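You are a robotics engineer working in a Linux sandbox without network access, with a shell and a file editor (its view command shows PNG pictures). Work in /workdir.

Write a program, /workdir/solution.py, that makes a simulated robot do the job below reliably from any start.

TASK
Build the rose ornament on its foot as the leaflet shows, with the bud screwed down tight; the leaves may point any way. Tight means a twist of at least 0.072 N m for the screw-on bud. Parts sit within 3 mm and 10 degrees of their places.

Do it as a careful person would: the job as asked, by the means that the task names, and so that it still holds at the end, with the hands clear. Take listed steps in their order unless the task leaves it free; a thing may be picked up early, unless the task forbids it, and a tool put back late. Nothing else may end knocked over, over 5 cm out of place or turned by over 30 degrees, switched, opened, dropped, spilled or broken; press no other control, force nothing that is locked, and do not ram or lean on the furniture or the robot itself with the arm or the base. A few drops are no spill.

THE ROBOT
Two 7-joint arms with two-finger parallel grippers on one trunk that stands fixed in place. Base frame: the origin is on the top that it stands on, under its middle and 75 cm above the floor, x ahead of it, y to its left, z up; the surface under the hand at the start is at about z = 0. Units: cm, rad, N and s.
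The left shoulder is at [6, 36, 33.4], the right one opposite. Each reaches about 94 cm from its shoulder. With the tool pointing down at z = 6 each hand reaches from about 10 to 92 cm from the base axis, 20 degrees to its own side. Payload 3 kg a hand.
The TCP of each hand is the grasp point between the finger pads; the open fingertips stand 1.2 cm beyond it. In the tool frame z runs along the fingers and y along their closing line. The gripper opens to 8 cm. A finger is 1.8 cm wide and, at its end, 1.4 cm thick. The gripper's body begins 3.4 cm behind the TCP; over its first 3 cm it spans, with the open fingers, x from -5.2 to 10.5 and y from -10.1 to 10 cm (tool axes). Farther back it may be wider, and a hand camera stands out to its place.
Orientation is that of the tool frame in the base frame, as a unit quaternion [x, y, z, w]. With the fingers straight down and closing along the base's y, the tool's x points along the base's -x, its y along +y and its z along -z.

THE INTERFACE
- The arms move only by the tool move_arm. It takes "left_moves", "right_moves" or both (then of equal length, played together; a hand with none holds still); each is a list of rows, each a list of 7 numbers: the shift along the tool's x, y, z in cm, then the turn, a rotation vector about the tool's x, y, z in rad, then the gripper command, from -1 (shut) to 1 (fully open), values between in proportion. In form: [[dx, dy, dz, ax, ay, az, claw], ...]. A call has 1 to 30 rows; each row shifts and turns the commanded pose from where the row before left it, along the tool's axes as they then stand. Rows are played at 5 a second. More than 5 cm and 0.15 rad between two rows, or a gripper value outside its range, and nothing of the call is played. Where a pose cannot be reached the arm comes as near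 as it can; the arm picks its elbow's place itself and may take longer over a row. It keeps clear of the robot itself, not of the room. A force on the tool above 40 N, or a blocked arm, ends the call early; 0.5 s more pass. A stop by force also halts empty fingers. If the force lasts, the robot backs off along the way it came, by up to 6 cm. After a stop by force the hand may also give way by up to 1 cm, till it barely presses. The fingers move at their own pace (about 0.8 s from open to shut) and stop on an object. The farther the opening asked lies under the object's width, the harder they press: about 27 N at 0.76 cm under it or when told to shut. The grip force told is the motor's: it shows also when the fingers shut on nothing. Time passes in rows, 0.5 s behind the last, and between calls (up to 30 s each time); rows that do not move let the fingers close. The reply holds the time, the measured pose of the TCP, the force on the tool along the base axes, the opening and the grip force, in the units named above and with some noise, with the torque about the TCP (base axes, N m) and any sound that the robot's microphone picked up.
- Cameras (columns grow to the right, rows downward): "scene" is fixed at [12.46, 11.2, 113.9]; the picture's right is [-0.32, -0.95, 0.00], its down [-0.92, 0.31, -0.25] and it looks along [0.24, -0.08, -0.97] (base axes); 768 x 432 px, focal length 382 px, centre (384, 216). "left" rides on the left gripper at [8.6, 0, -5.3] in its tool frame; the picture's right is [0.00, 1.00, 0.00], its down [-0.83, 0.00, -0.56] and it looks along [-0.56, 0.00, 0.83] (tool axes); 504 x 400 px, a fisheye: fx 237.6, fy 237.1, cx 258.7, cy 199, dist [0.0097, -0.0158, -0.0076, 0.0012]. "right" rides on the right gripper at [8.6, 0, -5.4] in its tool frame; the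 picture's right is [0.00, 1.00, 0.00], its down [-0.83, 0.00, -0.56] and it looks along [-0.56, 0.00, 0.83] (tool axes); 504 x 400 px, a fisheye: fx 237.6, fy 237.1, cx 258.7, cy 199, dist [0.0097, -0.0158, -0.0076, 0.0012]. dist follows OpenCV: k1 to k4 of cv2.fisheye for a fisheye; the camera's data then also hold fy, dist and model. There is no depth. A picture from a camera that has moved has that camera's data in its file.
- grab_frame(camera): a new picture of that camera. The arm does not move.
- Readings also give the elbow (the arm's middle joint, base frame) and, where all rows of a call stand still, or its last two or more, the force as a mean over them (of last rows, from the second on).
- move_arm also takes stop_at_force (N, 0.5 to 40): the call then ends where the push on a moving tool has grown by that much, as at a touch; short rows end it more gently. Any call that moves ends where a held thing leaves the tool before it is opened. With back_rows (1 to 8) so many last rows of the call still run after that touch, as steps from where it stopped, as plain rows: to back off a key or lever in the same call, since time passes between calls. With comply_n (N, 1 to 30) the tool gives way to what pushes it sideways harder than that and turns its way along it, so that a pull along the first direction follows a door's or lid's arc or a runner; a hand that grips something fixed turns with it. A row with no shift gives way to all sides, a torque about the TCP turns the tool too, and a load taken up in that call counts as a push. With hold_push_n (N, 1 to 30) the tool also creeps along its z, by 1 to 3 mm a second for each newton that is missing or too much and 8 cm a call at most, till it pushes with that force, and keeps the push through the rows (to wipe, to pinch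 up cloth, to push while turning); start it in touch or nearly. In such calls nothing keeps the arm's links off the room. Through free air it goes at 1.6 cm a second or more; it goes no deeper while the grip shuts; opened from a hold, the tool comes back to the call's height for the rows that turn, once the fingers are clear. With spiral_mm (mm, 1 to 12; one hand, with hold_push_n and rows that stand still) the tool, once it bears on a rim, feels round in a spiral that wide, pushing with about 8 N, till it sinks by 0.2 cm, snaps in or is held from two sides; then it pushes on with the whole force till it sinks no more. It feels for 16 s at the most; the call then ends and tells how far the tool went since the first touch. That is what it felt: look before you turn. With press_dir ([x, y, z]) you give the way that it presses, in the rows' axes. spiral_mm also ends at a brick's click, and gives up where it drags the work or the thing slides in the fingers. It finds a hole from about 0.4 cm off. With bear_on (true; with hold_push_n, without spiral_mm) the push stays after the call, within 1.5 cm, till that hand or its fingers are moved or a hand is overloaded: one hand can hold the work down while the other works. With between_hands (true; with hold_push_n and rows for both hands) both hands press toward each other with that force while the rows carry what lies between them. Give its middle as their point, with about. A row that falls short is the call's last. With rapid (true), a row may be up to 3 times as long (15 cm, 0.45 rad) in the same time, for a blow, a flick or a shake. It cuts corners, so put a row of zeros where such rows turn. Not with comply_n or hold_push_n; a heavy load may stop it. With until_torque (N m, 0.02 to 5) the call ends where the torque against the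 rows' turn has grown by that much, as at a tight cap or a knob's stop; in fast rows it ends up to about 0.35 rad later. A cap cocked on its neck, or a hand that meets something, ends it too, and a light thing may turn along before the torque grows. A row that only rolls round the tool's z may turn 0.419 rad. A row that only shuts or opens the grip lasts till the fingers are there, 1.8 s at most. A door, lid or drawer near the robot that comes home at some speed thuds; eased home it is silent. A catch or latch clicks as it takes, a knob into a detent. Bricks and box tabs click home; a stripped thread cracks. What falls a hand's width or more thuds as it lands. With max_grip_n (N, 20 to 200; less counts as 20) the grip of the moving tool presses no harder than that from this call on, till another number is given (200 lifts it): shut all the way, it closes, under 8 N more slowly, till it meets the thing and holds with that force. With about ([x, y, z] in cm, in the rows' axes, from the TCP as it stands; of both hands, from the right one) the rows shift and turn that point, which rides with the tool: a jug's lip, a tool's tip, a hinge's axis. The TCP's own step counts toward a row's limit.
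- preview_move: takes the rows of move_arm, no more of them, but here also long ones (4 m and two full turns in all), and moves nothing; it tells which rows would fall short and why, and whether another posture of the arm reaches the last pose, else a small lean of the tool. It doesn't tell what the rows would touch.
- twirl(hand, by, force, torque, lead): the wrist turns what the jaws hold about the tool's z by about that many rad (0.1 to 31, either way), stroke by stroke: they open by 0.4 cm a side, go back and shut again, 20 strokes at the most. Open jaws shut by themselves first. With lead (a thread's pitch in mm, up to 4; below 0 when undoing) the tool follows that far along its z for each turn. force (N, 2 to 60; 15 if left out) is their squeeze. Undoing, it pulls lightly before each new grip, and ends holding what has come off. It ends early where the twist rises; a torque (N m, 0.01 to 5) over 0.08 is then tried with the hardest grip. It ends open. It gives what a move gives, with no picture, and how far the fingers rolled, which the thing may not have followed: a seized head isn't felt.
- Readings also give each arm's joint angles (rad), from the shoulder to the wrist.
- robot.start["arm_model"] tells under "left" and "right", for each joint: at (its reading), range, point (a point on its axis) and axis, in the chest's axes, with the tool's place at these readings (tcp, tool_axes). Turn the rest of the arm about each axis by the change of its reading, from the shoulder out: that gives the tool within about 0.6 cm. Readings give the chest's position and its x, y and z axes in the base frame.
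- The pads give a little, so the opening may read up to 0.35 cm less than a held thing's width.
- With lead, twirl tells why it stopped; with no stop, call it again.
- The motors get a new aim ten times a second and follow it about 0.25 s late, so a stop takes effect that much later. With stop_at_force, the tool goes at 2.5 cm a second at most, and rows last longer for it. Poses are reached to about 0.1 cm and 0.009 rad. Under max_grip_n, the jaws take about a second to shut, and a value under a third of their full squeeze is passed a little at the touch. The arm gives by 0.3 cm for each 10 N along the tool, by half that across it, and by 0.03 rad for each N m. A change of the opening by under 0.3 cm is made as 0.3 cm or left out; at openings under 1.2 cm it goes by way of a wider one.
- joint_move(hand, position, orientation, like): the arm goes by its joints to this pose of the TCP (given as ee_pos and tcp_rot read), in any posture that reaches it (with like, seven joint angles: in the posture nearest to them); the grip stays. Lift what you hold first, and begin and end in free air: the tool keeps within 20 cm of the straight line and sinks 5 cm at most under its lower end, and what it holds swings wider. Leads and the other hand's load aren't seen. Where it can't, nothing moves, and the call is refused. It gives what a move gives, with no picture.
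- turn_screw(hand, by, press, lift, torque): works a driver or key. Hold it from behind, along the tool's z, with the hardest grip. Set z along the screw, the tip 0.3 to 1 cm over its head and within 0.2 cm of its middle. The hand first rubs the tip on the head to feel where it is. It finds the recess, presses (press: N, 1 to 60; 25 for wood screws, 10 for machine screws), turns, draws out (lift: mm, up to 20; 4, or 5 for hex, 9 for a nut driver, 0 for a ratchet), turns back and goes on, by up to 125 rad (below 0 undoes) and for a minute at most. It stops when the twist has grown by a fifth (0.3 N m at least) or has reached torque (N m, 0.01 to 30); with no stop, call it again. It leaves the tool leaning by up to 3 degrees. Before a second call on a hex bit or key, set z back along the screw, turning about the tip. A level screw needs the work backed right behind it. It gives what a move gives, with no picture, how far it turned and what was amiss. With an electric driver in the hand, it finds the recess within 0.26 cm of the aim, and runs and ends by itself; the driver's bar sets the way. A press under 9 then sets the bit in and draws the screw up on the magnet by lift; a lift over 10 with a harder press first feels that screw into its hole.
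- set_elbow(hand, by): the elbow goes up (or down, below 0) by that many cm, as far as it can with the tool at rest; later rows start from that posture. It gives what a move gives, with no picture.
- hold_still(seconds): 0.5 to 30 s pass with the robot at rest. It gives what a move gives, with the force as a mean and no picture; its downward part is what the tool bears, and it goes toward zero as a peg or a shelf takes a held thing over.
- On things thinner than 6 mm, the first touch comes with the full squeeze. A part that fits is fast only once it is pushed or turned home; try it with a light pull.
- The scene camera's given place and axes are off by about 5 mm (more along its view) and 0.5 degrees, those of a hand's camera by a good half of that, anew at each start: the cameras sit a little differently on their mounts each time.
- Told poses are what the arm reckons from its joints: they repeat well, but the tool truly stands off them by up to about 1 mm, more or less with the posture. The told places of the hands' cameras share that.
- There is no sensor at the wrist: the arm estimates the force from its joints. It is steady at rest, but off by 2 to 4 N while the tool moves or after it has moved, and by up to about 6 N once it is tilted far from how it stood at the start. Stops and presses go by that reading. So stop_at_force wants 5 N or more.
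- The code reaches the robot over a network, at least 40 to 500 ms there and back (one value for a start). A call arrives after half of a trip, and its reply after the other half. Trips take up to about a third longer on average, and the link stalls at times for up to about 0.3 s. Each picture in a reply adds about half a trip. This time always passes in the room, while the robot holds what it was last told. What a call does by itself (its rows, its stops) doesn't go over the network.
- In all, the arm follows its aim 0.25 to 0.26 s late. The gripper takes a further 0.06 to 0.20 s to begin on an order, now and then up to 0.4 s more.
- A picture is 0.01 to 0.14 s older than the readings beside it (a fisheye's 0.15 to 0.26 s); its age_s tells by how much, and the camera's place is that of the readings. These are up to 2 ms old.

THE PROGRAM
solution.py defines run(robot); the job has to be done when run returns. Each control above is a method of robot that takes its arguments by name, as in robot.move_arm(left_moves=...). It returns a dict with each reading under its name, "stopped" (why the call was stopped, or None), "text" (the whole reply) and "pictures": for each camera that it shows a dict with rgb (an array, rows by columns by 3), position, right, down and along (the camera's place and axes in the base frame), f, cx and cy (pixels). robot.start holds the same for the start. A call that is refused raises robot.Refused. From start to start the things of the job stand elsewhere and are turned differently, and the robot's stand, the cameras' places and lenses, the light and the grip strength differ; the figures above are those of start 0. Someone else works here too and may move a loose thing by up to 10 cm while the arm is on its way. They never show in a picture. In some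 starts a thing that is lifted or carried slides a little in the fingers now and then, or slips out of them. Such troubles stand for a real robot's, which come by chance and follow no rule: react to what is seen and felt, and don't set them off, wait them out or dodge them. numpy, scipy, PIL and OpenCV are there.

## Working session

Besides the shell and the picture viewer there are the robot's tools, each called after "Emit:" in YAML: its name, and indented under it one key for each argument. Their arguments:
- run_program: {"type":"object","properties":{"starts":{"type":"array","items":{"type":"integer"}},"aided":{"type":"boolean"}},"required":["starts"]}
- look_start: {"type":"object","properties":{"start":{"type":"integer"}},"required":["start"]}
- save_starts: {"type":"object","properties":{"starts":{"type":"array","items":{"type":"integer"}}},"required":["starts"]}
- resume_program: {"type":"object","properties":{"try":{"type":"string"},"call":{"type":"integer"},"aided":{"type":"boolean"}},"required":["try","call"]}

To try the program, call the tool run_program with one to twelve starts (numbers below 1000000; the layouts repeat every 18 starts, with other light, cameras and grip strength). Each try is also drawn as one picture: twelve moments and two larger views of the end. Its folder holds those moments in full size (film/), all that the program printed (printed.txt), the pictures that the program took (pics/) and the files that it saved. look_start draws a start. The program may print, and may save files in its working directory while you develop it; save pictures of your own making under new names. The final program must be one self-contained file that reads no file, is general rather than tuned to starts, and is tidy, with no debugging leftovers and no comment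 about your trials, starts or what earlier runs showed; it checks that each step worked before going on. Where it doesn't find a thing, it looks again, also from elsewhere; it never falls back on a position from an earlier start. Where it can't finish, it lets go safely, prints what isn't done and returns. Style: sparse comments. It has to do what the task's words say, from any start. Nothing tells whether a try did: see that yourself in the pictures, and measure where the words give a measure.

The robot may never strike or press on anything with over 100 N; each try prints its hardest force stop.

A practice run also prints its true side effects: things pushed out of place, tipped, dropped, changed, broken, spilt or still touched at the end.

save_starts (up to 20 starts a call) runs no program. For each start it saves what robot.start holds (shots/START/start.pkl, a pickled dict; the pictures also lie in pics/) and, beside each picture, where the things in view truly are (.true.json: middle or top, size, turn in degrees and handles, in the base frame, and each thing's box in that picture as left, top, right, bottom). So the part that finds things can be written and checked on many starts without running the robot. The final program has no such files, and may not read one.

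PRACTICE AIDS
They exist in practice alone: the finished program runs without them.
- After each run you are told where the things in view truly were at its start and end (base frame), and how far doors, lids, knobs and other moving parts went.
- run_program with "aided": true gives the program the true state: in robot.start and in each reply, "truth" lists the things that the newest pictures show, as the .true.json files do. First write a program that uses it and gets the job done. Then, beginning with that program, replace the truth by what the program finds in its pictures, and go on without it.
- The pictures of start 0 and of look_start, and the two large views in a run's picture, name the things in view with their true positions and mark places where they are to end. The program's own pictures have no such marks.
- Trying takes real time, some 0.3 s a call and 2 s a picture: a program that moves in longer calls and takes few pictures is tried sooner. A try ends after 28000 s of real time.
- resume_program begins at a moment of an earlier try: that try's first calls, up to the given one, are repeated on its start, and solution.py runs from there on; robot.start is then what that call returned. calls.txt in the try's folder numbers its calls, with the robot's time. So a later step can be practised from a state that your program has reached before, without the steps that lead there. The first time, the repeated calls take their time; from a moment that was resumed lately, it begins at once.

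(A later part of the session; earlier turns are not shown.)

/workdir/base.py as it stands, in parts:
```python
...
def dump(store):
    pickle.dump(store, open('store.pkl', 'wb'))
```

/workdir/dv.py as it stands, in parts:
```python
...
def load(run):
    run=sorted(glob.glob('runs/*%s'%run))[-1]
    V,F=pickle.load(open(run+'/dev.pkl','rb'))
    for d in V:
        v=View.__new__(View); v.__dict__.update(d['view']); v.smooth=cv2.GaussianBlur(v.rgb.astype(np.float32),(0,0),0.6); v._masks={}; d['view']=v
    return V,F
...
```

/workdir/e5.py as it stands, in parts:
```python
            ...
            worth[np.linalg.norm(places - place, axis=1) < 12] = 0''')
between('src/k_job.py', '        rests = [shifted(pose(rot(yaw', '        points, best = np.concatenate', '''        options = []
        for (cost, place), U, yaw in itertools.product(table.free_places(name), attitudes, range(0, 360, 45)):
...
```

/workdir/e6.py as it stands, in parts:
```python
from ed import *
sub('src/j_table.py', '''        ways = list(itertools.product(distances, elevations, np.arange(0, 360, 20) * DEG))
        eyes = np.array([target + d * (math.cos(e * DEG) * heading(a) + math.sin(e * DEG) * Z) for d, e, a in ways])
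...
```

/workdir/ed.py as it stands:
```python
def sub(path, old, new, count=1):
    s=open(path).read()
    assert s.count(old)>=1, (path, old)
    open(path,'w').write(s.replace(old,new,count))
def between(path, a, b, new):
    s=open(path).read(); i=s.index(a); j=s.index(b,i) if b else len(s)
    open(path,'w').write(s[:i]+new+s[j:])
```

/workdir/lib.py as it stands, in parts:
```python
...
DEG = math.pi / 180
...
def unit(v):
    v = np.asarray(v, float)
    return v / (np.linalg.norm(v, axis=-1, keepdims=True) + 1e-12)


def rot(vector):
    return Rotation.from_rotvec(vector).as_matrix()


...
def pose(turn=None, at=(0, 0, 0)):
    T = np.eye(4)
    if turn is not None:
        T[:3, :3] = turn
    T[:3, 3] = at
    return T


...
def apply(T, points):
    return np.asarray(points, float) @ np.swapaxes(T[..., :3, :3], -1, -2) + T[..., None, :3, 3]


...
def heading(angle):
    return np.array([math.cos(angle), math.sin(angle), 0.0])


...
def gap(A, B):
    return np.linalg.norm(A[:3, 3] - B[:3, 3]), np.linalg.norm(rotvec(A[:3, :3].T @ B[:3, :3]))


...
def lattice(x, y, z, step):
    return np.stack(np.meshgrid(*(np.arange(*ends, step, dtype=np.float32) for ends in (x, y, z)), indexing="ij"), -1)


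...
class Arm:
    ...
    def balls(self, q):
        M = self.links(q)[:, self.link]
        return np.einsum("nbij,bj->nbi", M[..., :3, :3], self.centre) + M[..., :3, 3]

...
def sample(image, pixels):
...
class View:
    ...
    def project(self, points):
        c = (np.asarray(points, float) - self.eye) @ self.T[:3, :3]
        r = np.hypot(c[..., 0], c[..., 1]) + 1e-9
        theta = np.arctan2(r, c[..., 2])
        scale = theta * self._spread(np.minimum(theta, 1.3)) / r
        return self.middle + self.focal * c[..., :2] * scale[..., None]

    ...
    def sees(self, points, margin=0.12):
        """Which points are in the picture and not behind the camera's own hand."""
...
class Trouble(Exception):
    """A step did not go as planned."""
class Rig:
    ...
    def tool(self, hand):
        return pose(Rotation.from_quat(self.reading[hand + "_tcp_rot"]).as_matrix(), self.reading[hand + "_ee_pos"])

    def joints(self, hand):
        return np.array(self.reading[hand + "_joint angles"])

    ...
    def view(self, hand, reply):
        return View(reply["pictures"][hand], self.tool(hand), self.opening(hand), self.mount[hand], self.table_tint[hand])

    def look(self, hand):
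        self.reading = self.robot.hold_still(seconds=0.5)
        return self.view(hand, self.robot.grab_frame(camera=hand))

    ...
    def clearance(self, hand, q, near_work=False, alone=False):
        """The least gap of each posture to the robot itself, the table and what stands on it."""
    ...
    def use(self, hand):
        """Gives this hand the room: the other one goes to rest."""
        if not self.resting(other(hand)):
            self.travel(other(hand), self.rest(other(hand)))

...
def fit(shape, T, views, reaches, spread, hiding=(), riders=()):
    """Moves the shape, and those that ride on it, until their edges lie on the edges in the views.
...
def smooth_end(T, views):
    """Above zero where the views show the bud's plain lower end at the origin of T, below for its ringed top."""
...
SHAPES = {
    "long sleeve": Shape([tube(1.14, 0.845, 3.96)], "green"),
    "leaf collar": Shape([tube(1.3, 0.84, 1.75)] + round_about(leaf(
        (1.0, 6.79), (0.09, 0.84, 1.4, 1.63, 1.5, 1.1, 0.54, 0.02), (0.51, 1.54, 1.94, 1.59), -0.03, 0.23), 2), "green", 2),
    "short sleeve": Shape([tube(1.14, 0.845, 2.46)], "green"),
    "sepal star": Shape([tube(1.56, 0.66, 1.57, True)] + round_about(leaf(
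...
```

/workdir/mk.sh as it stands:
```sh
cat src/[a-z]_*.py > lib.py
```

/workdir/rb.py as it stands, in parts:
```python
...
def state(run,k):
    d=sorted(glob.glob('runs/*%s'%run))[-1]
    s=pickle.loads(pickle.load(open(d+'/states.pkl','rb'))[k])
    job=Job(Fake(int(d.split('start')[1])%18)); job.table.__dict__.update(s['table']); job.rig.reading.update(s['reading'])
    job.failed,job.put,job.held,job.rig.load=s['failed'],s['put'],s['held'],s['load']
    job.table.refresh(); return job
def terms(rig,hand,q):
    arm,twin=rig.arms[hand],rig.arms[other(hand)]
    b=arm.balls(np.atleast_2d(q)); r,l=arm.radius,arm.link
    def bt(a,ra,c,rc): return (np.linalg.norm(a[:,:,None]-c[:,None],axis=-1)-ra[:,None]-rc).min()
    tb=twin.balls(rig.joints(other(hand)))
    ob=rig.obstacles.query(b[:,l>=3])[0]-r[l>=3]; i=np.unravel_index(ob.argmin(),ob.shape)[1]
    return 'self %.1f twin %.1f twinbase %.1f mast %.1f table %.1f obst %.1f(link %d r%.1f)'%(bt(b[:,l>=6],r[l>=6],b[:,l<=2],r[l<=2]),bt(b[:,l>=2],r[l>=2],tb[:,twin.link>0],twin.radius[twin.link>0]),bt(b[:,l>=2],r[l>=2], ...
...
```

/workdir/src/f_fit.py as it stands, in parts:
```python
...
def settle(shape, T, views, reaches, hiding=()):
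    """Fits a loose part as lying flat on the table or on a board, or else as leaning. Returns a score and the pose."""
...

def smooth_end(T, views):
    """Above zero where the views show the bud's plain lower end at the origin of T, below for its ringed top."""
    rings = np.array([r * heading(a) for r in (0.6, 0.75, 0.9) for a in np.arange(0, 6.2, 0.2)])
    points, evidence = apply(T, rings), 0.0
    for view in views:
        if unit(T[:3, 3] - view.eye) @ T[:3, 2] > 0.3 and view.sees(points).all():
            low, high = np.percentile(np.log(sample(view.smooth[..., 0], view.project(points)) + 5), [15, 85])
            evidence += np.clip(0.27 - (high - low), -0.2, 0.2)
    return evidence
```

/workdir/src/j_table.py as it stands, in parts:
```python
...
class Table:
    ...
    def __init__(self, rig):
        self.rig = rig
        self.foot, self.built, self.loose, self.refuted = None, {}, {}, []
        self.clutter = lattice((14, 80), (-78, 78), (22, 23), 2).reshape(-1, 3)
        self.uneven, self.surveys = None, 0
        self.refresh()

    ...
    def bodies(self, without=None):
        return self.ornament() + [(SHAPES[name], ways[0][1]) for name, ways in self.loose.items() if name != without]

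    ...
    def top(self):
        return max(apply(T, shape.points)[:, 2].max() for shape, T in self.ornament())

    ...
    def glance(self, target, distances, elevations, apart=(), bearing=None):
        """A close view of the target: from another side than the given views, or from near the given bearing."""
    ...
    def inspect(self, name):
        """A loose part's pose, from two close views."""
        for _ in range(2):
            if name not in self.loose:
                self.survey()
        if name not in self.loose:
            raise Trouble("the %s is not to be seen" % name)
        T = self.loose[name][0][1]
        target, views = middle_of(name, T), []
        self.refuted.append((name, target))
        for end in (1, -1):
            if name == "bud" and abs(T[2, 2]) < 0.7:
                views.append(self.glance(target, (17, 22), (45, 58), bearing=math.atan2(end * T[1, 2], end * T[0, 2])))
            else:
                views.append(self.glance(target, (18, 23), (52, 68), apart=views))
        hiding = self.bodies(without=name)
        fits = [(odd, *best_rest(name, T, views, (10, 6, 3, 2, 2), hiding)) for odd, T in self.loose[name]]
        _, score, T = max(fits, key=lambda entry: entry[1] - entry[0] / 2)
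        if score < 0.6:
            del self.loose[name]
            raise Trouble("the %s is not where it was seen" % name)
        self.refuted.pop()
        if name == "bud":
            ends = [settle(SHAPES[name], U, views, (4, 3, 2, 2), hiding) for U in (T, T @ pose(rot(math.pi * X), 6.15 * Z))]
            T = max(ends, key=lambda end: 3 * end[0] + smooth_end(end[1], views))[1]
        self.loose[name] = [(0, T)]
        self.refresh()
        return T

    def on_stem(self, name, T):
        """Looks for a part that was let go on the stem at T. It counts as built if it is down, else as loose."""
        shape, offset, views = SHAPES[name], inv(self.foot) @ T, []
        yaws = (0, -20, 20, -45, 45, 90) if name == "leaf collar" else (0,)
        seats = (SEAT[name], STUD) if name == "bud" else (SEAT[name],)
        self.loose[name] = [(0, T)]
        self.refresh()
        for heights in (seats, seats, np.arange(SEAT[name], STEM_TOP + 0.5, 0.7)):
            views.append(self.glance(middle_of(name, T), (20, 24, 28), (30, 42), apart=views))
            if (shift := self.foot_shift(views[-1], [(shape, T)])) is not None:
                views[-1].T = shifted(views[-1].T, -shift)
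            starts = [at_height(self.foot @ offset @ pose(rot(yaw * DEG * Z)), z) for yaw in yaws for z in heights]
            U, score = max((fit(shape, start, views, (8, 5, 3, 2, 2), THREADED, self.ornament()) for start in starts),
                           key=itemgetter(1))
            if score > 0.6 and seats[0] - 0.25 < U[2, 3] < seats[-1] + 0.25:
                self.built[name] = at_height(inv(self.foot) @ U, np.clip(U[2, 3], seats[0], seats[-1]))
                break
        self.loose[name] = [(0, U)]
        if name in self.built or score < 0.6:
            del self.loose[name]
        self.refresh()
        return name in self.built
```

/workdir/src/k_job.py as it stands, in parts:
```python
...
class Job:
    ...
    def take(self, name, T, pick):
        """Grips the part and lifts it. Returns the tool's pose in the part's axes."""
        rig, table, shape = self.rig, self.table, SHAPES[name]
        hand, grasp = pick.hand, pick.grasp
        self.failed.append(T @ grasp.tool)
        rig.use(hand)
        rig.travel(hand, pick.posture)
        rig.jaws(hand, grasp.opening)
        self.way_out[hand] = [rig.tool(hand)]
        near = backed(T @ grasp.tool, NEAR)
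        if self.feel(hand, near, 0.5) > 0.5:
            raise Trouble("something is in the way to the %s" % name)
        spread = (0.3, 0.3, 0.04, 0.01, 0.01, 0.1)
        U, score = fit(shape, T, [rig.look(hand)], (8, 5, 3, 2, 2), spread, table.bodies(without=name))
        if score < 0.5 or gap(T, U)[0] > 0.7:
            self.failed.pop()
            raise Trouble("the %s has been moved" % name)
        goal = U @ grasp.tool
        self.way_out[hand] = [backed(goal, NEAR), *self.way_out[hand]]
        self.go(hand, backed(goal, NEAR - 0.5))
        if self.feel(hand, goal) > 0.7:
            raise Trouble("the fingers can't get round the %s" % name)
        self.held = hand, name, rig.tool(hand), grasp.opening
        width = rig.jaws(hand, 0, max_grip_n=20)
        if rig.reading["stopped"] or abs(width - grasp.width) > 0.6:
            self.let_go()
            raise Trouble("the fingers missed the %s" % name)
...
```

View /workdir/m0.png

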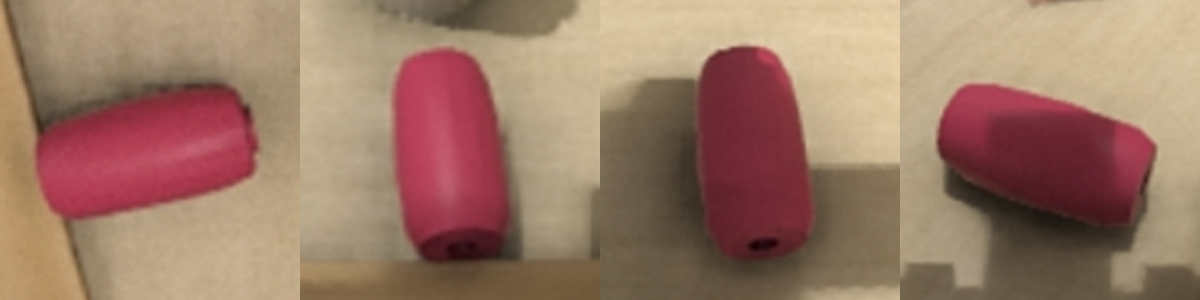

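```bash
cd /workdir && cat > t28.py <<'E'
from dv import *
import os
out=[]
for d in sorted(glob.glob('runs/*/dev.pkl')):
    run=d.split('/')[1]
    try: V,F=load(run)
    except Exception as e: continue
    for i,f in enumerate(F[:-1]):
        if f[1]=='bud' and f[0].startswith('inspect') and F[i+1][0].startswith('inspect') and F[i+1][1]=='bud' and min(f[3])>=0:
            vs=[V[k]['view'] for k in f[3]]
            nxt=[(g[0],g[2],V[g[3][0]]['view'],g[4]) for g in F[i+2:i+5] if g[1]=='bud' and g[0].startswith(('take','in_hand')) and g[3][0]>=0]
            for v in vs+[n[2] for n in nxt]: v.smooth=None
            out.append(dict(run=run,i=i,T=(f[2],F[i+1][2]),sc=(f[4],F[i+1][4]),views=vs,truth=V[f[3][-1]]['truth'].get('bud'),nxt=nxt))
pickle.dump(out,open('buds.pkl','wb')); print(len(out))
E
python3 t28.py; cat > t29.py <<'E'
from dv import *
B=pickle.load(open('buds.pkl','rb'))
for b in B:
    for v in b['views']+[n[2] for n in b['nxt']]: v.smooth=cv2.GaussianBlur(v.rgb.astype(np.float32),(0,0),0.6)
def plain(T,view):
    rings = np.array([r * heading(a) for r in (0.62, 0.78, 0.94) for a in np.arange(0, 6.2, 0.2)])
    offs = lattice((-0.3,0.31),(-0.3,0.31),(0,0.1),0.1).reshape(-1,1,3)
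    f=unit(T[:3, 3] - view.eye) @ T[:3, 2]
    if f<0.3 or not view.sees(apply(T,rings)).all(): return None
    g=lambda p: np.log(sample(view.smooth[..., 0], view.project(apply(T,(p+offs).reshape(-1,3)))) + 5).reshape(len(offs),-1)
    low,mid,high=np.percentile(g(rings),[10,50,90],axis=1); hole=mid-g(rings*0.25).mean(1)
    k=(hole-2*(high-low)).argmax()
    return '(f%.2f var %.2f hole %.2f)'%(f,(high-low)[k],hole[k])
if __name__=='__main__':
  for b in B:
    t=b['truth']; a=heading((t['yaw']-90)*DEG); dots=[T[:3,2]@a for T in b['T']]; r=int(dots[1]>dots[0])
    print(b['run'][1:3]+b['run'][-3:],'dot %.2f'%dots[r],'dsc %+.2f'%(b['sc'][r]-b['sc'][1-r]),'old %+.2f'%(smooth_end(b['T'][r],b['views'])-smooth_end(b['T'][1-r],b['views'])),'R',*filter(None,[plain(b['T'][r],v) for v in b['views']]),'W',*filter(None,[plain(b['T'][1-r],v) for v in b['views']]),['%.2f'%n[3] for n in b['nxt']])
E
python3 t29.py
```

```text
97
18rt0 dot 0.98 dsc -0.00 old +0.01 R (f0.39 var 0.29 hole 0.39) W (f0.37 var 0.69 hole 0.18) []
18rt0 dot 0.98 dsc +0.02 old +0.17 R (f0.38 var 0.17 hole 0.36) W (f0.41 var 0.71 hole 0.17) []
18rt0 dot 0.98 dsc +0.02 old +0.22 R (f0.38 var 0.16 hole 0.39) W (f0.37 var 0.85 hole 0.57) []
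18rt0 dot 0.98 dsc -0.01 old +0.20 R W (f0.38 var 0.60 hole 0.20) []
18rt0 dot 0.98 dsc -0.01 old +0.20 R W (f0.39 var 0.64 hole 0.15) []
18rt0 dot 0.98 dsc +0.01 old +0.23 R (f0.39 var 0.16 hole 0.51) W (f0.41 var 0.90 hole 0.49) []
19t36 dot 0.99 dsc +0.03 old +0.32 R (f0.32 var 0.18 hole 0.44) W (f0.42 var 0.79 hole 0.50) ['0.73', '0.52', '0.65']
20t36 dot 0.99 dsc +0.03 old +0.34 R (f0.32 var 0.19 hole 0.50) W (f0.40 var 0.69 hole 0.02) ['0.74', '0.56', '0.62']
20t36 dot 1.00 dsc -0.00 old +0.32 R (f0.30 var 0.16 hole 0.49) W (f0.42 var 0.69 hole 0.06) []
20t36 dot 1.00 dsc -0.01 old +0.30 R (f0.34 var 0.14 hole 0.39) W (f0.41 var 0.62 hole 0.17) ['0.78', '0.57', '0.63']
20t36 dot 0.92 dsc +0.05 old +0.16 R (f0.69 var 0.14 hole 1.06) W []
20t36 dot 0.92 dsc +0.05 old +0.14 R (f0.64 var 0.16 hole 1.04) W ['0.67', '0.51', '0.57']
20t36 dot 0.93 dsc +0.01 old +0.26 R (f0.65 var 0.17 hole 1.20) W (f0.30 var 0.41 hole -0.21) []
20t36 dot 0.93 dsc +0.05 old +0.16 R (f0.65 var 0.14 hole 1.40) W ['0.68', '0.56', '0.60']
20t36 dot 0.92 dsc +0.02 old +0.16 R (f0.66 var 0.13 hole 1.21) W []
20t36 dot 0.91 dsc +0.07 old +0.16 R (f0.68 var 0.13 hole 1.27) W ['0.70', '0.55', '0.59']
20t36 dot 0.93 dsc +0.02 old +0.15 R (f0.64 var 0.14 hole 1.20) W []
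20t36 dot 0.91 dsc +0.03 old +0.18 R (f0.68 var 0.12 hole 1.17) W ['0.77', '0.02', '0.56']
20t36 dot 1.00 dsc +0.01 old +0.27 R (f0.38 var 0.23 hole 0.59) W (f0.39 var 0.65 hole 0.22) ['0.53']
20t36 dot 1.00 dsc -0.00 old +0.28 R (f0.34 var 0.20 hole 0.87) W (f0.60 var 0.76 hole 0.71) ['0.58', '0.11', '0.24']
20t36 dot 0.99 dsc +0.01 old +0.22 R (f0.38 var 0.29 hole 0.92) W (f0.65 var 0.92 hole 0.37) ['0.57', '0.06', '0.23']
20t36 dot 1.00 dsc +0.01 old +0.32 R (f0.36 var 0.20 hole 0.60) W (f0.62 var 0.90 hole 0.66) ['0.72', '0.16', '0.28']
20t36 dot 1.00 dsc -0.01 old +0.27 R (f0.35 var 0.26 hole 0.78) W (f0.62 var 0.86 hole 0.65) ['0.76', '0.06', '0.20']
20t52 dot 1.00 dsc +0.01 old +0.00 R (f0.35 var 0.49 hole 0.30) W (f0.45 var 0.43 hole 0.08) ['0.76', '0.38', '0.40']
20t52 dot 1.00 dsc +0.02 old +0.06 R (f0.35 var 0.41 hole 0.34) W (f0.47 var 0.42 hole 0.10) ['0.79', '0.37', '0.44']
20t52 dot 1.00 dsc +0.04 old +0.00 R (f0.35 var 0.56 hole 0.24) W (f0.40 var 0.46 hole 0.32) ['0.76', '0.31', '0.41']
20t52 dot 1.00 dsc -0.02 old +0.00 R (f0.41 var 0.42 hole 0.30) W (f0.39 var 0.49 hole 0.49) ['0.67', '0.31', '0.43']
20t52 dot 1.00 dsc +0.01 old -0.02 R (f0.64 var 0.78 hole 0.67) W (f0.36 var 0.35 hole 0.62) []
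20t52 dot 1.00 dsc +0.01 old -0.19 R (f0.45 var 0.53 hole 0.07) W (f0.37 var 0.32 hole 0.22) ['0.50']
20t52 dot 1.00 dsc -0.00 old +0.00 R (f0.47 var 0.39 hole 0.07) W (f0.39 var 0.37 hole 0.70) ['0.43']
20t52 dot 1.00 dsc +0.00 old +0.00 R (f0.45 var 0.46 hole 0.17) W (f0.39 var 0.39 hole 0.77) []
20t52 dot 1.00 dsc +0.01 old -0.20 R (f0.44 var 0.43 hole 0.11) W ['0.41']
20t52 dot 1.00 dsc +0.03 old -0.20 R (f0.43 var 0.46 hole 0.15) W ['0.53']
20t52 dot 1.00 dsc -0.01 old -0.20 R (f0.65 var 0.71 hole 0.51) W ['0.57', '0.27', '0.30']
20t52 dot 1.00 dsc -0.00 old -0.20 R (f0.66 var 0.73 hole 0.21) W ['0.66', '0.20', '0.28']
20t52 dot 1.00 dsc +0.02 old -0.20 R (f0.64 var 0.77 hole 0.50) W ['0.49']
20t52 dot 1.00 dsc -0.01 old -0.20 R (f0.66 var 0.71 hole 0.35) W ['0.65', '0.03', '0.36']
20t52 dot 1.00 dsc -0.01 old -0.20 R (f0.67 var 0.65 hole 0.37) W ['0.60', '0.13', '0.23']
20t52 dot 1.00 dsc +0.01 old -0.20 R (f0.66 var 0.72 hole 0.50) W ['0.55']
20t52 dot 1.00 dsc -0.01 old -0.20 R (f0.65 var 0.70 hole 0.54) W ['0.59', '0.23', '0.31']
20t52 dot 1.00 dsc +0.00 old -0.20 R (f0.66 var 0.72 hole 0.55) W ['0.59', '0.21', '0.34']
20t52 dot 1.00 dsc +0.01 old -0.20 R (f0.66 var 0.72 hole 0.37) W ['0.52']
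20t52 dot 1.00 dsc -0.01 old -0.20 R (f0.65 var 0.63 hole 0.53) W ['0.69', '0.20', '0.35']
20t52 dot 1.00 dsc +0.01 old -0.20 R (f0.67 var 0.72 hole 0.44) W ['0.56', '0.27', '0.37']
20t52 dot 1.00 dsc -0.00 old -0.20 R (f0.65 var 0.73 hole 0.48) W ['0.54']
20t52 dot 1.00 dsc -0.01 old -0.20 R (f0.66 var 0.84 hole 0.61) W ['0.55', '0.28', '0.47']
20t52 dot 1.00 dsc -0.00 old -0.20 R (f0.66 var 0.67 hole 0.57) W ['0.58', '0.22', '0.34']
23t54 dot 0.98 dsc -0.02 old +0.11 R (f0.39 var 0.16 hole 0.30) W (f0.39 var 0.84 hole 0.43) []
23t54 dot 0.98 dsc -0.01 old +0.25 R (f0.36 var 0.17 hole 0.36) W (f0.39 var 0.74 hole 0.02) []
23t54 dot 0.98 dsc -0.01 old +0.29 R (f0.34 var 0.14 hole 0.28) W (f0.40 var 0.69 hole -0.07) []
23t54 dot 0.98 dsc -0.02 old +0.25 R (f0.37 var 0.15 hole 0.41) W (f0.39 var 0.89 hole 0.31) []
23t54 dot 0.98 dsc -0.01 old +0.25 R (f0.37 var 0.15 hole 0.36) W (f0.39 var 0.86 hole 0.43) []
23t54 dot 0.98 dsc -0.00 old +0.30 R (f0.37 var 0.14 hole 0.20) W (f0.38 var 0.78 hole 0.10) []
23t54 dot 0.98 dsc -0.00 old +0.24 R (f0.35 var 0.18 hole 0.43) W (f0.39 var 0.68 hole 0.02) []
23t54 dot 0.98 dsc -0.00 old +0.28 R (f0.36 var 0.16 hole 0.45) W (f0.39 var 0.85 hole 0.41) []
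23t54 dot 0.98 dsc -0.01 old +0.30 R (f0.35 var 0.16 hole 0.30) W (f0.39 var 0.91 hole 0.42) []
23t57 dot 1.00 dsc +0.04 old -0.33 R (f0.68 var 0.49 hole 0.32) (f0.68 var 0.49 hole 0.31) W []
23t57 dot 1.00 dsc +0.04 old -0.40 R (f0.68 var 0.43 hole 0.18) (f0.68 var 0.43 hole 0.22) W []
23t57 dot 1.00 dsc +0.04 old -0.35 R (f0.68 var 0.45 hole 0.23) (f0.67 var 0.39 hole 0.37) W []
23t57 dot 1.00 dsc +0.04 old -0.34 R (f0.67 var 0.47 hole 0.18) (f0.67 var 0.48 hole 0.19) W []
23t57 dot 1.00 dsc +0.04 old -0.40 R (f0.68 var 0.38 hole 0.41) (f0.68 var 0.39 hole 0.38) W []
23t57 dot 1.00 dsc +0.03 old -0.26 R (f0.67 var 0.45 hole 0.20) (f0.67 var 0.51 hole 0.21) W []
23t57 dot 1.00 dsc +0.06 old -0.40 R (f0.68 var 0.38 hole 0.40) (f0.68 var 0.39 hole 0.39) W []
23t57 dot 1.00 dsc +0.04 old -0.40 R (f0.68 var 0.39 hole 0.37) (f0.68 var 0.41 hole 0.38) W []
23t57 dot 1.00 dsc +0.05 old -0.28 R (f0.67 var 0.42 hole 0.42) (f0.67 var 0.40 hole 0.49) W []
23t57 dot 1.00 dsc +0.05 old -0.30 R (f0.69 var 0.46 hole 0.19) (f0.68 var 0.34 hole 0.41) W []
24t54 dot 0.99 dsc -0.02 old +0.32 R (f0.36 var 0.17 hole 0.57) W (f0.38 var 0.72 hole 0.24) ['0.78', '0.76', '0.89']
24t54 dot 1.00 dsc +0.02 old +0.15 R (f0.34 var 0.17 hole 0.33) W (f0.42 var 0.37 hole 0.62) ['0.58', '0.71', '0.85']
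24t54 dot 1.00 dsc -0.02 old +0.28 R (f0.30 var 0.20 hole 0.88) W (f0.62 var 0.63 hole 0.32) ['0.77', '0.80', '0.66']
26t56 dot 0.37 dsc -0.02 old -0.15 R W (f0.63 var 0.14 hole 1.14) []
26t56 dot 0.38 dsc -0.08 old -0.17 R W (f0.67 var 0.12 hole 1.47) ['0.75', '0.61', '0.80']
26t56 dot 0.99 dsc -0.01 old -0.24 R (f0.45 var 0.54 hole -0.02) W (f0.40 var 0.18 hole 0.40) ['0.76', '0.69', '0.78']
26t56 dot 0.93 dsc -0.01 old +0.15 R W (f0.44 var 0.64 hole 0.30) ['0.78', '0.77', '0.79']
26t57 dot 1.00 dsc +0.02 old -0.20 R (f0.42 var 0.44 hole 0.09) W ['0.78', '0.52', '0.92']
26t59 dot 1.00 dsc -0.01 old -0.27 R (f0.42 var 0.42 hole 0.23) W (f0.39 var 0.19 hole 0.57) ['0.75', '0.77', '0.85']
26t61 dot 1.00 dsc +0.00 old -0.34 R (f0.67 var 0.63 hole 0.44) W (f0.35 var 0.14 hole 0.58) ['0.78', '0.83', '0.79']
28t55 dot 1.00 dsc -0.01 old -0.15 R (f0.39 var 0.38 hole 0.15) W (f0.36 var 0.19 hole 0.54) ['0.72', '0.76', '0.68']
28t55 dot 1.00 dsc +0.01 old -0.20 R (f0.55 var 0.71 hole 0.42) W ['0.69', '0.73', '0.66']
28t59 dot 1.00 dsc -0.01 old -0.20 R (f0.36 var 0.40 hole 0.44) W (f0.39 var 0.21 hole 0.66) ['0.74']
28t59 dot 1.00 dsc -0.01 old -0.23 R (f0.43 var 0.48 hole 0.22) W (f0.39 var 0.19 hole 0.59) ['0.79', '0.83', '0.82']
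28t59 dot 0.91 dsc +0.04 old +0.05 R (f0.59 var 0.21 hole 0.79) W ['0.84', '0.20', '0.87']
28t59 dot 1.00 dsc +0.01 old +0.20 R W (f0.62 var 0.78 hole 0.55) ['0.78', '0.81', '0.75']
28t64 dot 0.98 dsc -0.01 old +0.00 R W []
28t64 dot 1.00 dsc -0.03 old +0.00 R W []
28t64 dot 1.00 dsc -0.01 old +0.00 R W []
28t64 dot 0.99 dsc +0.00 old +0.00 R W []
28t64 dot 1.00 dsc -0.02 old +0.00 R W ['0.77', '0.76', '0.84']
28t69 dot 0.83 dsc +0.04 old +0.13 R (f0.56 var 0.17 hole 0.99) W []
28t69 dot 0.99 dsc +0.03 old +0.07 R (f0.54 var 0.17 hole 0.71) W []
28t69 dot 1.00 dsc +0.01 old -0.20 R (f0.39 var 0.36 hole 0.39) W ['0.66', '0.54', '0.47']
28t69 dot 1.00 dsc +0.02 old -0.19 R (f0.43 var 0.33 hole 0.36) W ['0.63', '0.46', '0.39']
28t69 dot 1.00 dsc +0.02 old -0.20 R (f0.43 var 0.41 hole 0.36) W ['0.69', '0.61', '0.53']
28t69 dot 1.00 dsc +0.04 old -0.12 R (f0.38 var 0.35 hole 0.74) W ['0.62', '0.53', '0.64']
28t69 dot 1.00 dsc +0.02 old -0.09 R (f0.38 var 0.32 hole 0.79) W ['0.67', '0.63', '0.63']
28t69 dot 1.00 dsc +0.03 old -0.03 R (f0.38 var 0.26 hole 0.83) W ['0.72', '0.79', '0.85']
28t69 dot 1.00 dsc +0.00 old +0.30 R (f0.34 var 0.19 hole 1.14) W (f0.42 var 0.46 hole 0.24) ['0.78', '0.72', '0.75']
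28t71 dot 1.00 dsc -0.01 old +0.04 R W (f0.36 var 0.29 hole -0.01) ['0.54', '0.50', '0.78']
```

```bash
cd /workdir && cat > t30.py <<'E'
from t29 import *
for b in B:
    if b['run'][:3]<'024' and b['i']%5: continue
    for who,T,v,sc in b['nxt'][:1]:
        Us=(T,T @ pose(rot(math.pi * X), 6.15 * Z)); r=[fit(SHAPES['bud'],U,[v],(5,3,2,2),(0.3,0.3,0.1,0.02,0.02,0.1)) for U in Us]
        print(b['run'][1:3]+b['run'][-3:],'%.2f/%.2f'%(r[0][1],r[1][1]),'low end:',plain(r[0][0],v),'top end:',plain(r[1][0],v),' hand %.2f'%max([n[3] for n in b['nxt'][1:]]+[0]))
E
python3 t30.py
```

```text
20t36 0.81/0.69 low end: (f0.50 var 0.22 hole 1.18) top end: None  hand 0.63
20t52 0.74/0.51 low end: None top end: (f0.87 var 1.06 hole 0.36)  hand 0.23
20t52 0.75/0.59 low end: None top end: (f0.87 var 1.08 hole 0.45)  hand 0.00
20t52 0.74/0.54 low end: None top end: (f0.86 var 1.07 hole 0.26)  hand 0.35
20t52 0.72/0.53 low end: None top end: (f0.87 var 1.03 hole 0.25)  hand 0.37
20t52 0.77/0.52 low end: None top end: (f0.87 var 1.09 hole 0.49)  hand 0.00
24t54 0.78/0.61 low end: (f0.51 var 0.14 hole 1.02) top end: None  hand 0.89
24t54 0.65/0.64 low end: None top end: None  hand 0.85
24t54 0.80/0.76 low end: None top end: (f0.86 var 0.73 hole 0.11)  hand 0.80
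26t56 0.80/0.72 low end: None top end: None  hand 0.80
26t56 0.78/0.70 low end: None top end: (f0.53 var 0.74 hole 0.49)  hand 0.78
26t56 0.78/0.71 low end: None top end: (f0.86 var 1.01 hole 0.30)  hand 0.79
26t57 0.80/0.73 low end: None top end: None  hand 0.92
26t59 0.76/0.77 low end: None top end: (f0.86 var 0.81 hole 0.17)  hand 0.85
26t61 0.82/0.78 low end: None top end: (f0.86 var 1.19 hole 0.47)  hand 0.83
28t55 0.73/0.69 low end: None top end: (f0.85 var 1.09 hole 0.27)  hand 0.76
28t55 0.70/0.66 low end: None top end: (f0.85 var 1.09 hole 0.37)  hand 0.73
28t59 0.77/0.73 low end: None top end: None  hand 0.00
28t59 0.82/0.77 low end: None top end: None  hand 0.83
28t59 0.85/0.70 low end: None top end: None  hand 0.87
28t59 0.80/0.82 low end: None top end: (f0.85 var 1.20 hole 0.35)  hand 0.81
28t64 0.82/0.81 low end: None top end: (f0.85 var 0.83 hole 0.29)  hand 0.84
28t69 0.67/0.78 low end: None top end: (f0.54 var 0.54 hole 0.62)  hand 0.54
28t69 0.64/0.64 low end: None top end: (f0.87 var 0.41 hole 1.03)  hand 0.46
28t69 0.70/0.77 low end: None top end: (f0.56 var 0.53 hole 0.68)  hand 0.61
28t69 0.62/0.77 low end: None top end: (f0.86 var 0.18 hole 1.12)  hand 0.64
28t69 0.68/0.80 low end: None top end: (f0.86 var 0.18 hole 1.05)  hand 0.63
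28t69 0.75/0.68 low end: (f0.51 var 0.20 hole 0.87) top end: None  hand 0.85
28t69 0.79/0.75 low end: None top end: (f0.86 var 1.01 hole 0.19)  hand 0.75
28t71 0.69/0.54 low end: None top end: (f0.94 var 1.04 hole 0.19)  hand 0.78
```

```bash
cd /workdir && python3 - <<'E'
from ed import *
between('src/f_fit.py','def smooth_end(',None,'''def plain_end(T, view):
    """Above zero where the view shows, at the origin of T, the bud's plain lower end with its one dark hole;
    below zero where it shows the rings of its top."""
    rings = np.array([r * heading(a) for r in (0.62, 0.78, 0.94) for a in np.arange(0, 6.2, 0.2)])
    facing = unit(T[:3, 3] - view.eye) @ T[:3, 2]
    if facing < 0.3 or not view.sees(apply(T, rings)).all():
        return 0.0
    centres = lattice((-0.3, 0.31), (-0.3, 0.31), (0, 0.1), 0.1).reshape(-1, 1, 3)
    face, hole = (np.log(sample(view.smooth[..., 0], view.project(apply(T, centres + k * rings))) + 5) for k in (1, 0.25))
    low, middle, high = np.percentile(face, [10, 50, 90], axis=1)
    depth, unrest = middle - hole.mean(1), high - low
    return facing * np.clip((depth - unrest)[(depth - 2 * unrest).argmax()], -0.7, 0.7)


def either_way(T, views, hiding):
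    """The bud's pose as it is and end for end, each after what speaks for it."""
    spread, ways = (0.3, 0.3, 0.05, 0.02, 0.02, 0.1), []
    for start in (T, T @ pose(rot(math.pi * X), 6.15 * Z)):
        U, score = fit(SHAPES["bud"], start, views, (5, 3, 2, 2), spread, hiding)
        ways.append((3 * score + sum(plain_end(U, view) for view in views), U))
    return ways
''')
sub('src/j_table.py','''            ends = [settle(SHAPES[name], U, views, (4, 3, 2, 2), hiding) for U in (T, T @ pose(rot(math.pi * X), 6.15 * Z))]
            T = max(ends, key=lambda end: 3 * end[0] + smooth_end(end[1], views))[1]
''','''            T = max(either_way(T, views, hiding), key=lambda way: way[0] + way[1][:3, 2] @ self.bud_axis)[1]
''')
sub('src/j_table.py','''self.glance(target, (17, 22), (45, 58), bearing''','''self.glance(target, (19, 23, 27), (38, 48), bearing''')
sub('src/j_table.py','''        self.uneven, self.surveys = None, 0
''','''        self.uneven, self.surveys, self.bud_axis = None, 0, np.zeros(3)
''')
sub('src/k_job.py','''        spread = (0.3, 0.3, 0.04, 0.01, 0.01, 0.1)
        U, score = fit(shape, T, [rig.look(hand)], (8, 5, 3, 2, 2), spread, table.bodies(without=name))
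        if score < 0.5 or gap(T, U)[0] > 0.7:
            self.failed.pop()
            raise Trouble("the %s has been moved" % name)
        goal = U @ grasp.tool
''','''        U = table.confirm(name, T, rig.look(hand))
        goal = U @ grasp.tool
        self.failed.append(goal)
''')
sub('src/k_job.py','''        self.failed.append(T @ grasp.tool)
        rig.use(hand)
''','''        rig.use(hand)
''')
sub('src/k_job.py','''            raise Trouble("something is in the way to the %s" % name)
''','''            self.failed.append(T @ grasp.tool)
            raise Trouble("something is in the way to the %s" % name)
''')
sub('src/j_table.py','''    def on_stem(self''','''    def confirm(self, name, T, view):
        """A part's pose, from the view of the hand that is about to take it."""
        hiding = self.bodies(without=name)
        U, score = fit(SHAPES[name], T, [view], (8, 5, 3, 2, 2), (0.3, 0.3, 0.04, 0.01, 0.01, 0.1), hiding)
        if score < 0.5 or gap(T, U)[0] > 0.7:
            raise Trouble("the %s has been moved" % name)
        if name == "bud":
            (kept, _), (turned, _) = either_way(U, [view], hiding)
            self.bud_axis = -U[:3, 2] * (turned > kept + 0.2)
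            if self.bud_axis.any():
                raise Trouble("the bud lies the other way round")
        return U

    def on_stem(self''')
E
./mk.sh; cat > t31.py <<'E'
from rb import *
for run,k in (('028_start64',3),('028_start69',3)):
    j=state(run,k); rig=j.rig; q=rig.joints('right'); arm=rig.arms['right']
    print(run,q,rig.clearance('right',q[None]),terms(rig,'right',q))
    b=arm.balls(q[None])[0]; print(np.c_[arm.link,b,arm.radius][(arm.link>=4)&(arm.link<=6)])
    c=j.table.clutter; n=c[np.linalg.norm(c[:,:2]-[48,-34.5],axis=1)<8]; print(len(n),[(z,(n[:,2]==z).sum()) for z in np.unique(n[:,2])])
E
python3 t31.py; grep -a -B3 "blocked" runs/028_start6[49]/log.txt | grep -a "REFUSED" | cut -c1-250; sed -n 475,478p runs/028_start64/calls.txt
```

```text
028_start64 [ 0.64  0.45  0.02  2.43 -0.36  1.4  -0.08] [2.8] self 12.3 twin 40.4 twinbase 39.5 mast 25.9 table 5.1 obst 2.8(link 7 r4.0)
[[  4.    30.35 -17.58  55.25   6.2 ]
 [  4.    31.58 -16.58  49.46   6.2 ]
 [  4.    32.81 -15.59  43.67   6.2 ]
 [  5.    39.08 -17.81  38.4    4.5 ]
 [  5.    42.2  -17.72  31.82   4.5 ]
 [  5.    43.   -15.86  24.02   5.5 ]
 [  6.    37.12 -12.11  23.41   5.5 ]]
1418 [(np.float32(1.5), np.int64(42)), (np.float32(2.5), np.int64(39)), (np.float32(3.5), np.int64(43)), (np.float32(4.5), np.int64(40)), (np.float32(5.5), np.int64(42)), (np.float32(6.5), np.int64(47)), (np.float32(7.5), np.int64(48)), (np.float32(8.5), np.int64(50)), (np.float32(9.5), np.int64(48)), (np.float32(10.5), np.int64(46)), (np.float32(11.5), np.int64(43)), (np.float32(12.5), np.int64(42)), (np.float32(13.5), np.int64(40)), (np.float32(14.5), np.int64(37)), (np.float32(15.5), np.int64(36)), (np.float32(16.5), np.int64(38)), (np.float32(17.5), np.int64(40)), (np.float32(18.5), np.int64(42)), (np.float32(19.5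), np.int64(44)), (np.float32(20.5), np.int64(44)), (np.float32(21.5), np.int64(44)), (np.float32(22.5), np.int64(44)), (np.float32(23.5), np.int64(44)), (np.float32(24.5), np.int64(40)), (np.float32(25.5), np.int64(43)), (np.float32(26.5), np.int64(44)), (np.float32(27.5), np.int64(44)), (np.float32(28.5), np.int64(44)), (np.float32(29.5), np.int64(44)), (np.float32(30.5), np.int64(44)), (np.float32(31.5), np.int64(44)), (np.float32(32.5), np.int64(44)), (np.float32(33.5), np.int64(44))]
028_start69 [ 0.59  0.59  0.01  2.14 -0.79  1.67 -0.27] [1.81] self 22.1 twin 41.5 twinbase 43.1 mast 27.3 table 8.2 obst 1.8(link 7 r2.2)
[[  4.    34.4  -17.    53.47   6.2 ]
 [  4.    36.4  -15.62  47.98   6.2 ]
 [  4.    38.39 -14.24  42.49   6.2 ]
 [  5.    45.98 -14.22  38.69   4.5 ]
 [  5.    50.16 -13.06  32.85   4.5 ]
 [  5.    51.89 -11.    25.25   5.5 ]
 [  6.    45.36  -9.42  23.27   5.5 ]]
647 [(np.float32(1.5), np.int64(30)), (np.float32(2.5), np.int64(34)), (np.float32(3.5), np.int64(36)), (np.float32(4.5), np.int64(35)), (np.float32(5.5), np.int64(36)), (np.float32(6.5), np.int64(37)), (np.float32(7.5), np.int64(35)), (np.float32(8.5), np.int64(35)), (np.float32(9.5), np.int64(31)), (np.float32(10.5), np.int64(31)), (np.float32(11.5), np.int64(29)), (np.float32(12.5), np.int64(28)), (np.float32(13.5), np.int64(26)), (np.float32(14.5), np.int64(20)), (np.float32(15.5), np.int64(17)), (np.float32(16.5), np.int64(20)), (np.float32(17.5), np.int64(21)), (np.float32(18.5), np.int64(19)), (np.float32(19.5), np.int64(18)), (np.float32(20.5), np.int64(18)), (np.float32(21.5), np.int64(15)), (np.float32(22.5), np.int64(16)), (np.float32(23.5), np.int64(16)), (np.float32(24.5), np.int64(13)), (np.float32(25.5), np.int64(11)), (np.float32(26.5), np.int64(13)), (np.float32(27.5), np.int64(6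)), (np.float32(28.5), np.int64(1))]
runs/028_start69/log.txt-  REFUSED joint_move swing<reach<travel<use it found no way there; nothing moved left [ 0.   -0.9   0.    1.8   0.    1.5   1.45] [31.79 35.99 80.51]
475 830.1 s joint_move
476 831.8 s joint_move
477 832.9 s hold_still
478 832.9 s grab_frame
```

```bash
cd /workdir && n=$(sed -n '1,223p' runs/028_start64/log.txt | grep -ac REFUSED); echo $n; sed -n "$((473-n)),$((480-n))p" runs/028_start64/calls.txt; ls runs/028_start64/film; python3 - <<'E'
from rb import *
j=state('028_start64',3); print(j.rig.tool('right'), j.rig.reading['right_wrist_force'], j.rig.reading['right_elbow'], j.rig.joints('left'))
print({n:w[0][1][:3,3] for n,w in j.table.loose.items()})
j=state('028_start69',3); print(j.rig.tool('right'), j.rig.reading['right_wrist_force'], j.rig.reading['right_elbow'], j.rig.joints('left'))
E
cat > x_look.py <<'E'
def run(robot):
    r=robot.start
    print({k:v for k,v in r.items() if k.startswith('right')})
    for c in ('scene','left','right'): robot.grab_frame(camera=c)
E
```

```text
11
462 803.5 s move_arm
463 808.8 s move_arm
464 811.0 s move_arm
465 813.2 s joint_move
466 815.4 s joint_move
467 818.1 s joint_move
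468 820.6 s joint_move
469 822.6 s joint_move
00_0s.png
01_36s.png
02_92s.png
03_135s.png
04_195s.png
05_278s.png
06_386s.png
07_534s.png
08_745s.png
09_873s.png
10_1037s.png
11_1227s.png
[[ -0.22  -0.86  -0.46  30.16]
 [ -0.35   0.51  -0.79 -25.75]
 [  0.91  -0.01  -0.41   6.98]
 [  0.     0.     0.     1.  ]] [2.7, 0.8, -2.9] [22.91, -23.3, 58.29] [ 0.01 -0.9   0.    1.8  -0.01  1.5   0.7 ]
{'bud': array([ 27.46, -34.99,   2.39])}
[[ -0.06  -0.98  -0.17  44.47]
 [ -0.19   0.18  -0.97 -28.24]
 [  0.98  -0.02  -0.19  10.98]
 [  0.     0.     0.     1.  ]] [-3.0, 0.3, -2.9] [26.29, -22.4, 55.11] [ 0.01 -0.9   0.    1.8  -0.01  1.5   1.46]
```

```bash
cd /workdir && cp x_look.py solution.py
```

```text
(no output)
```

Emit:
resume_program:
  try: "028_start64"
  call: 466

```text
start 64: the program ran to its end; ended at 810 s after 3 calls; force stops 0; side effects: none; picture: runs/029_start64/film.png
truly, at the start (base frame, cm): ornament foot middle [25.5, -4.0, 8.7], turned 10.0 degrees; long stem sleeve middle [37.0, 37.3, 2.9], turned -107.0 degrees; leaf collar middle [19.9, -14.6, 1.9], turned 7.0 degrees; short stem sleeve middle [32.9, -14.1, 2.2], turned 95.0 degrees; sepal star middle [19.0, 22.8, 1.7], turned 160.0 degrees; large petal cup middle [25.2, 37.3, 3.2], turned -84.0 degrees; medium petal cup middle [34.0, -31.9, 3.1], turned -142.0 degrees; small petal cup middle [31.3, 12.3, 2.4], turned 72.0 degrees; screw-on bud middle [23.9, -42.4, 2.5], turned 13.0 degrees; leaflet middle [66.6, 18.0, 13.3], turned -90.0 degrees; bird house ornament middle [50.9, -60.7, 13.8], turned -144.0 degrees; glue nozzle middle [48.0, -34.5, 16.9], turned to 120.0 degrees (shut 0.0, open 120.0); glue bottle collar middle [48.0, -34.5, 15.0], turned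 -128.0 degrees; narrow two-petal cone middle [57.2, -6.8, 0.7], its own corners [[54.7, -7.4, 1.5], [54.6, -7.5, 0.9], [57.1, -9.5, 1.1], [58.5, -5.5, 0.4]], 100% lying open; thirty second key middle [20.7, -55.9, 9.9], slid to -0.0 (shut 0.0, open 0.2); oval sign middle [50.0, -59.5, 9.1], turned -144.0 degrees
truly, at the end (base frame, cm): ornament foot middle [25.5, -4.0, 8.7], turned 10.0 degrees; leaf collar middle [25.5, -3.9, 7.8], turned 8.0 degrees; sepal star middle [19.0, 22.8, 1.7], turned 160.0 degrees; large petal cup middle [25.7, -4.1, 13.3], turned -134.0 degrees; medium petal cup middle [25.7, -4.0, 14.5], turned 82.0 degrees; small petal cup middle [25.4, -4.0, 15.5], turned 81.0 degrees; screw-on bud middle [24.3, -40.8, 2.4], turned 31.0 degrees; parts board middle [26.2, -28.5, 0.5], turned -90.0 degrees; glue bottle middle [48.0, -34.5, 7.8], turned -128.0 degrees; narrow three-petal cone middle [42.9, 1.4, 2.7], its own corners [[40.3, 4.3, 0.2], [41.7, -2.4, 0.2], [45.4, -1.4, 0.2], [46.0, 4.1, 0.1]], 67% lying open; nail lamp middle [24.9, -56.4, 5.0], turned -90.0 degrees; thirty second key middle [20.7, -55.9, 9.9], slid to -0.0 (shut 0.0, open 0.2); narrow two-petal cone middle [57.2, -6.8, 0.7], its own corners [[54.7, -7.4, 1.5], [54.6, -7.5, 0.9], [57.1, -9.5, 1.1], [58.5, -5.5, 0.4]], 100% lying open; sixty second key middle [20.7, -58.9, 9.9], slid to -0.0 (shut 0.0, open 0.2); gel swatch tile middle [4.0, -50.0, 0.2], turned -90.0 degrees; wide three-petal cone middle [43.2, 9.7, 1.8], its own corners [[39.7, 13.0, 1.6], [40.5, 5.7, 0.9], [42.3, 5.7, 3.0], [45.8, 10.3, 0.3]], 49% lying open
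truly, parts that move: glue nozzle turns from 0 (shut) to 120 (open) degrees: 120 at the start, 120 to 120 on the way, 120 at the end; thirty second key slides from 0 (shut) to 2 (open) mm: -0 at the start, -0 to -0 on the way, -0 at the end; sixty second key slides from 0 (shut) to 2 (open) mm: -0 at the start, -0 to -0 on the way, -0 at the end
{'right_ee_pos': [29.66, -25.81, 6.68], 'right_tcp_rot': [-0.419, 0.725, -0.272, -0.475], 'right_wrist_force': [3.9, -0.6, -1.7], 'right_moment': [-0.42, 0.22, -0.68], 'right_grip_width': 7.99, 'right_gripper_force': 0.2, 'right_joint angles': [0.651, 0.456, 0.01, 2.431, -0.358, 1.395, -0.096], 'right_elbow': [22.91, -23.0, 58.12]}
```

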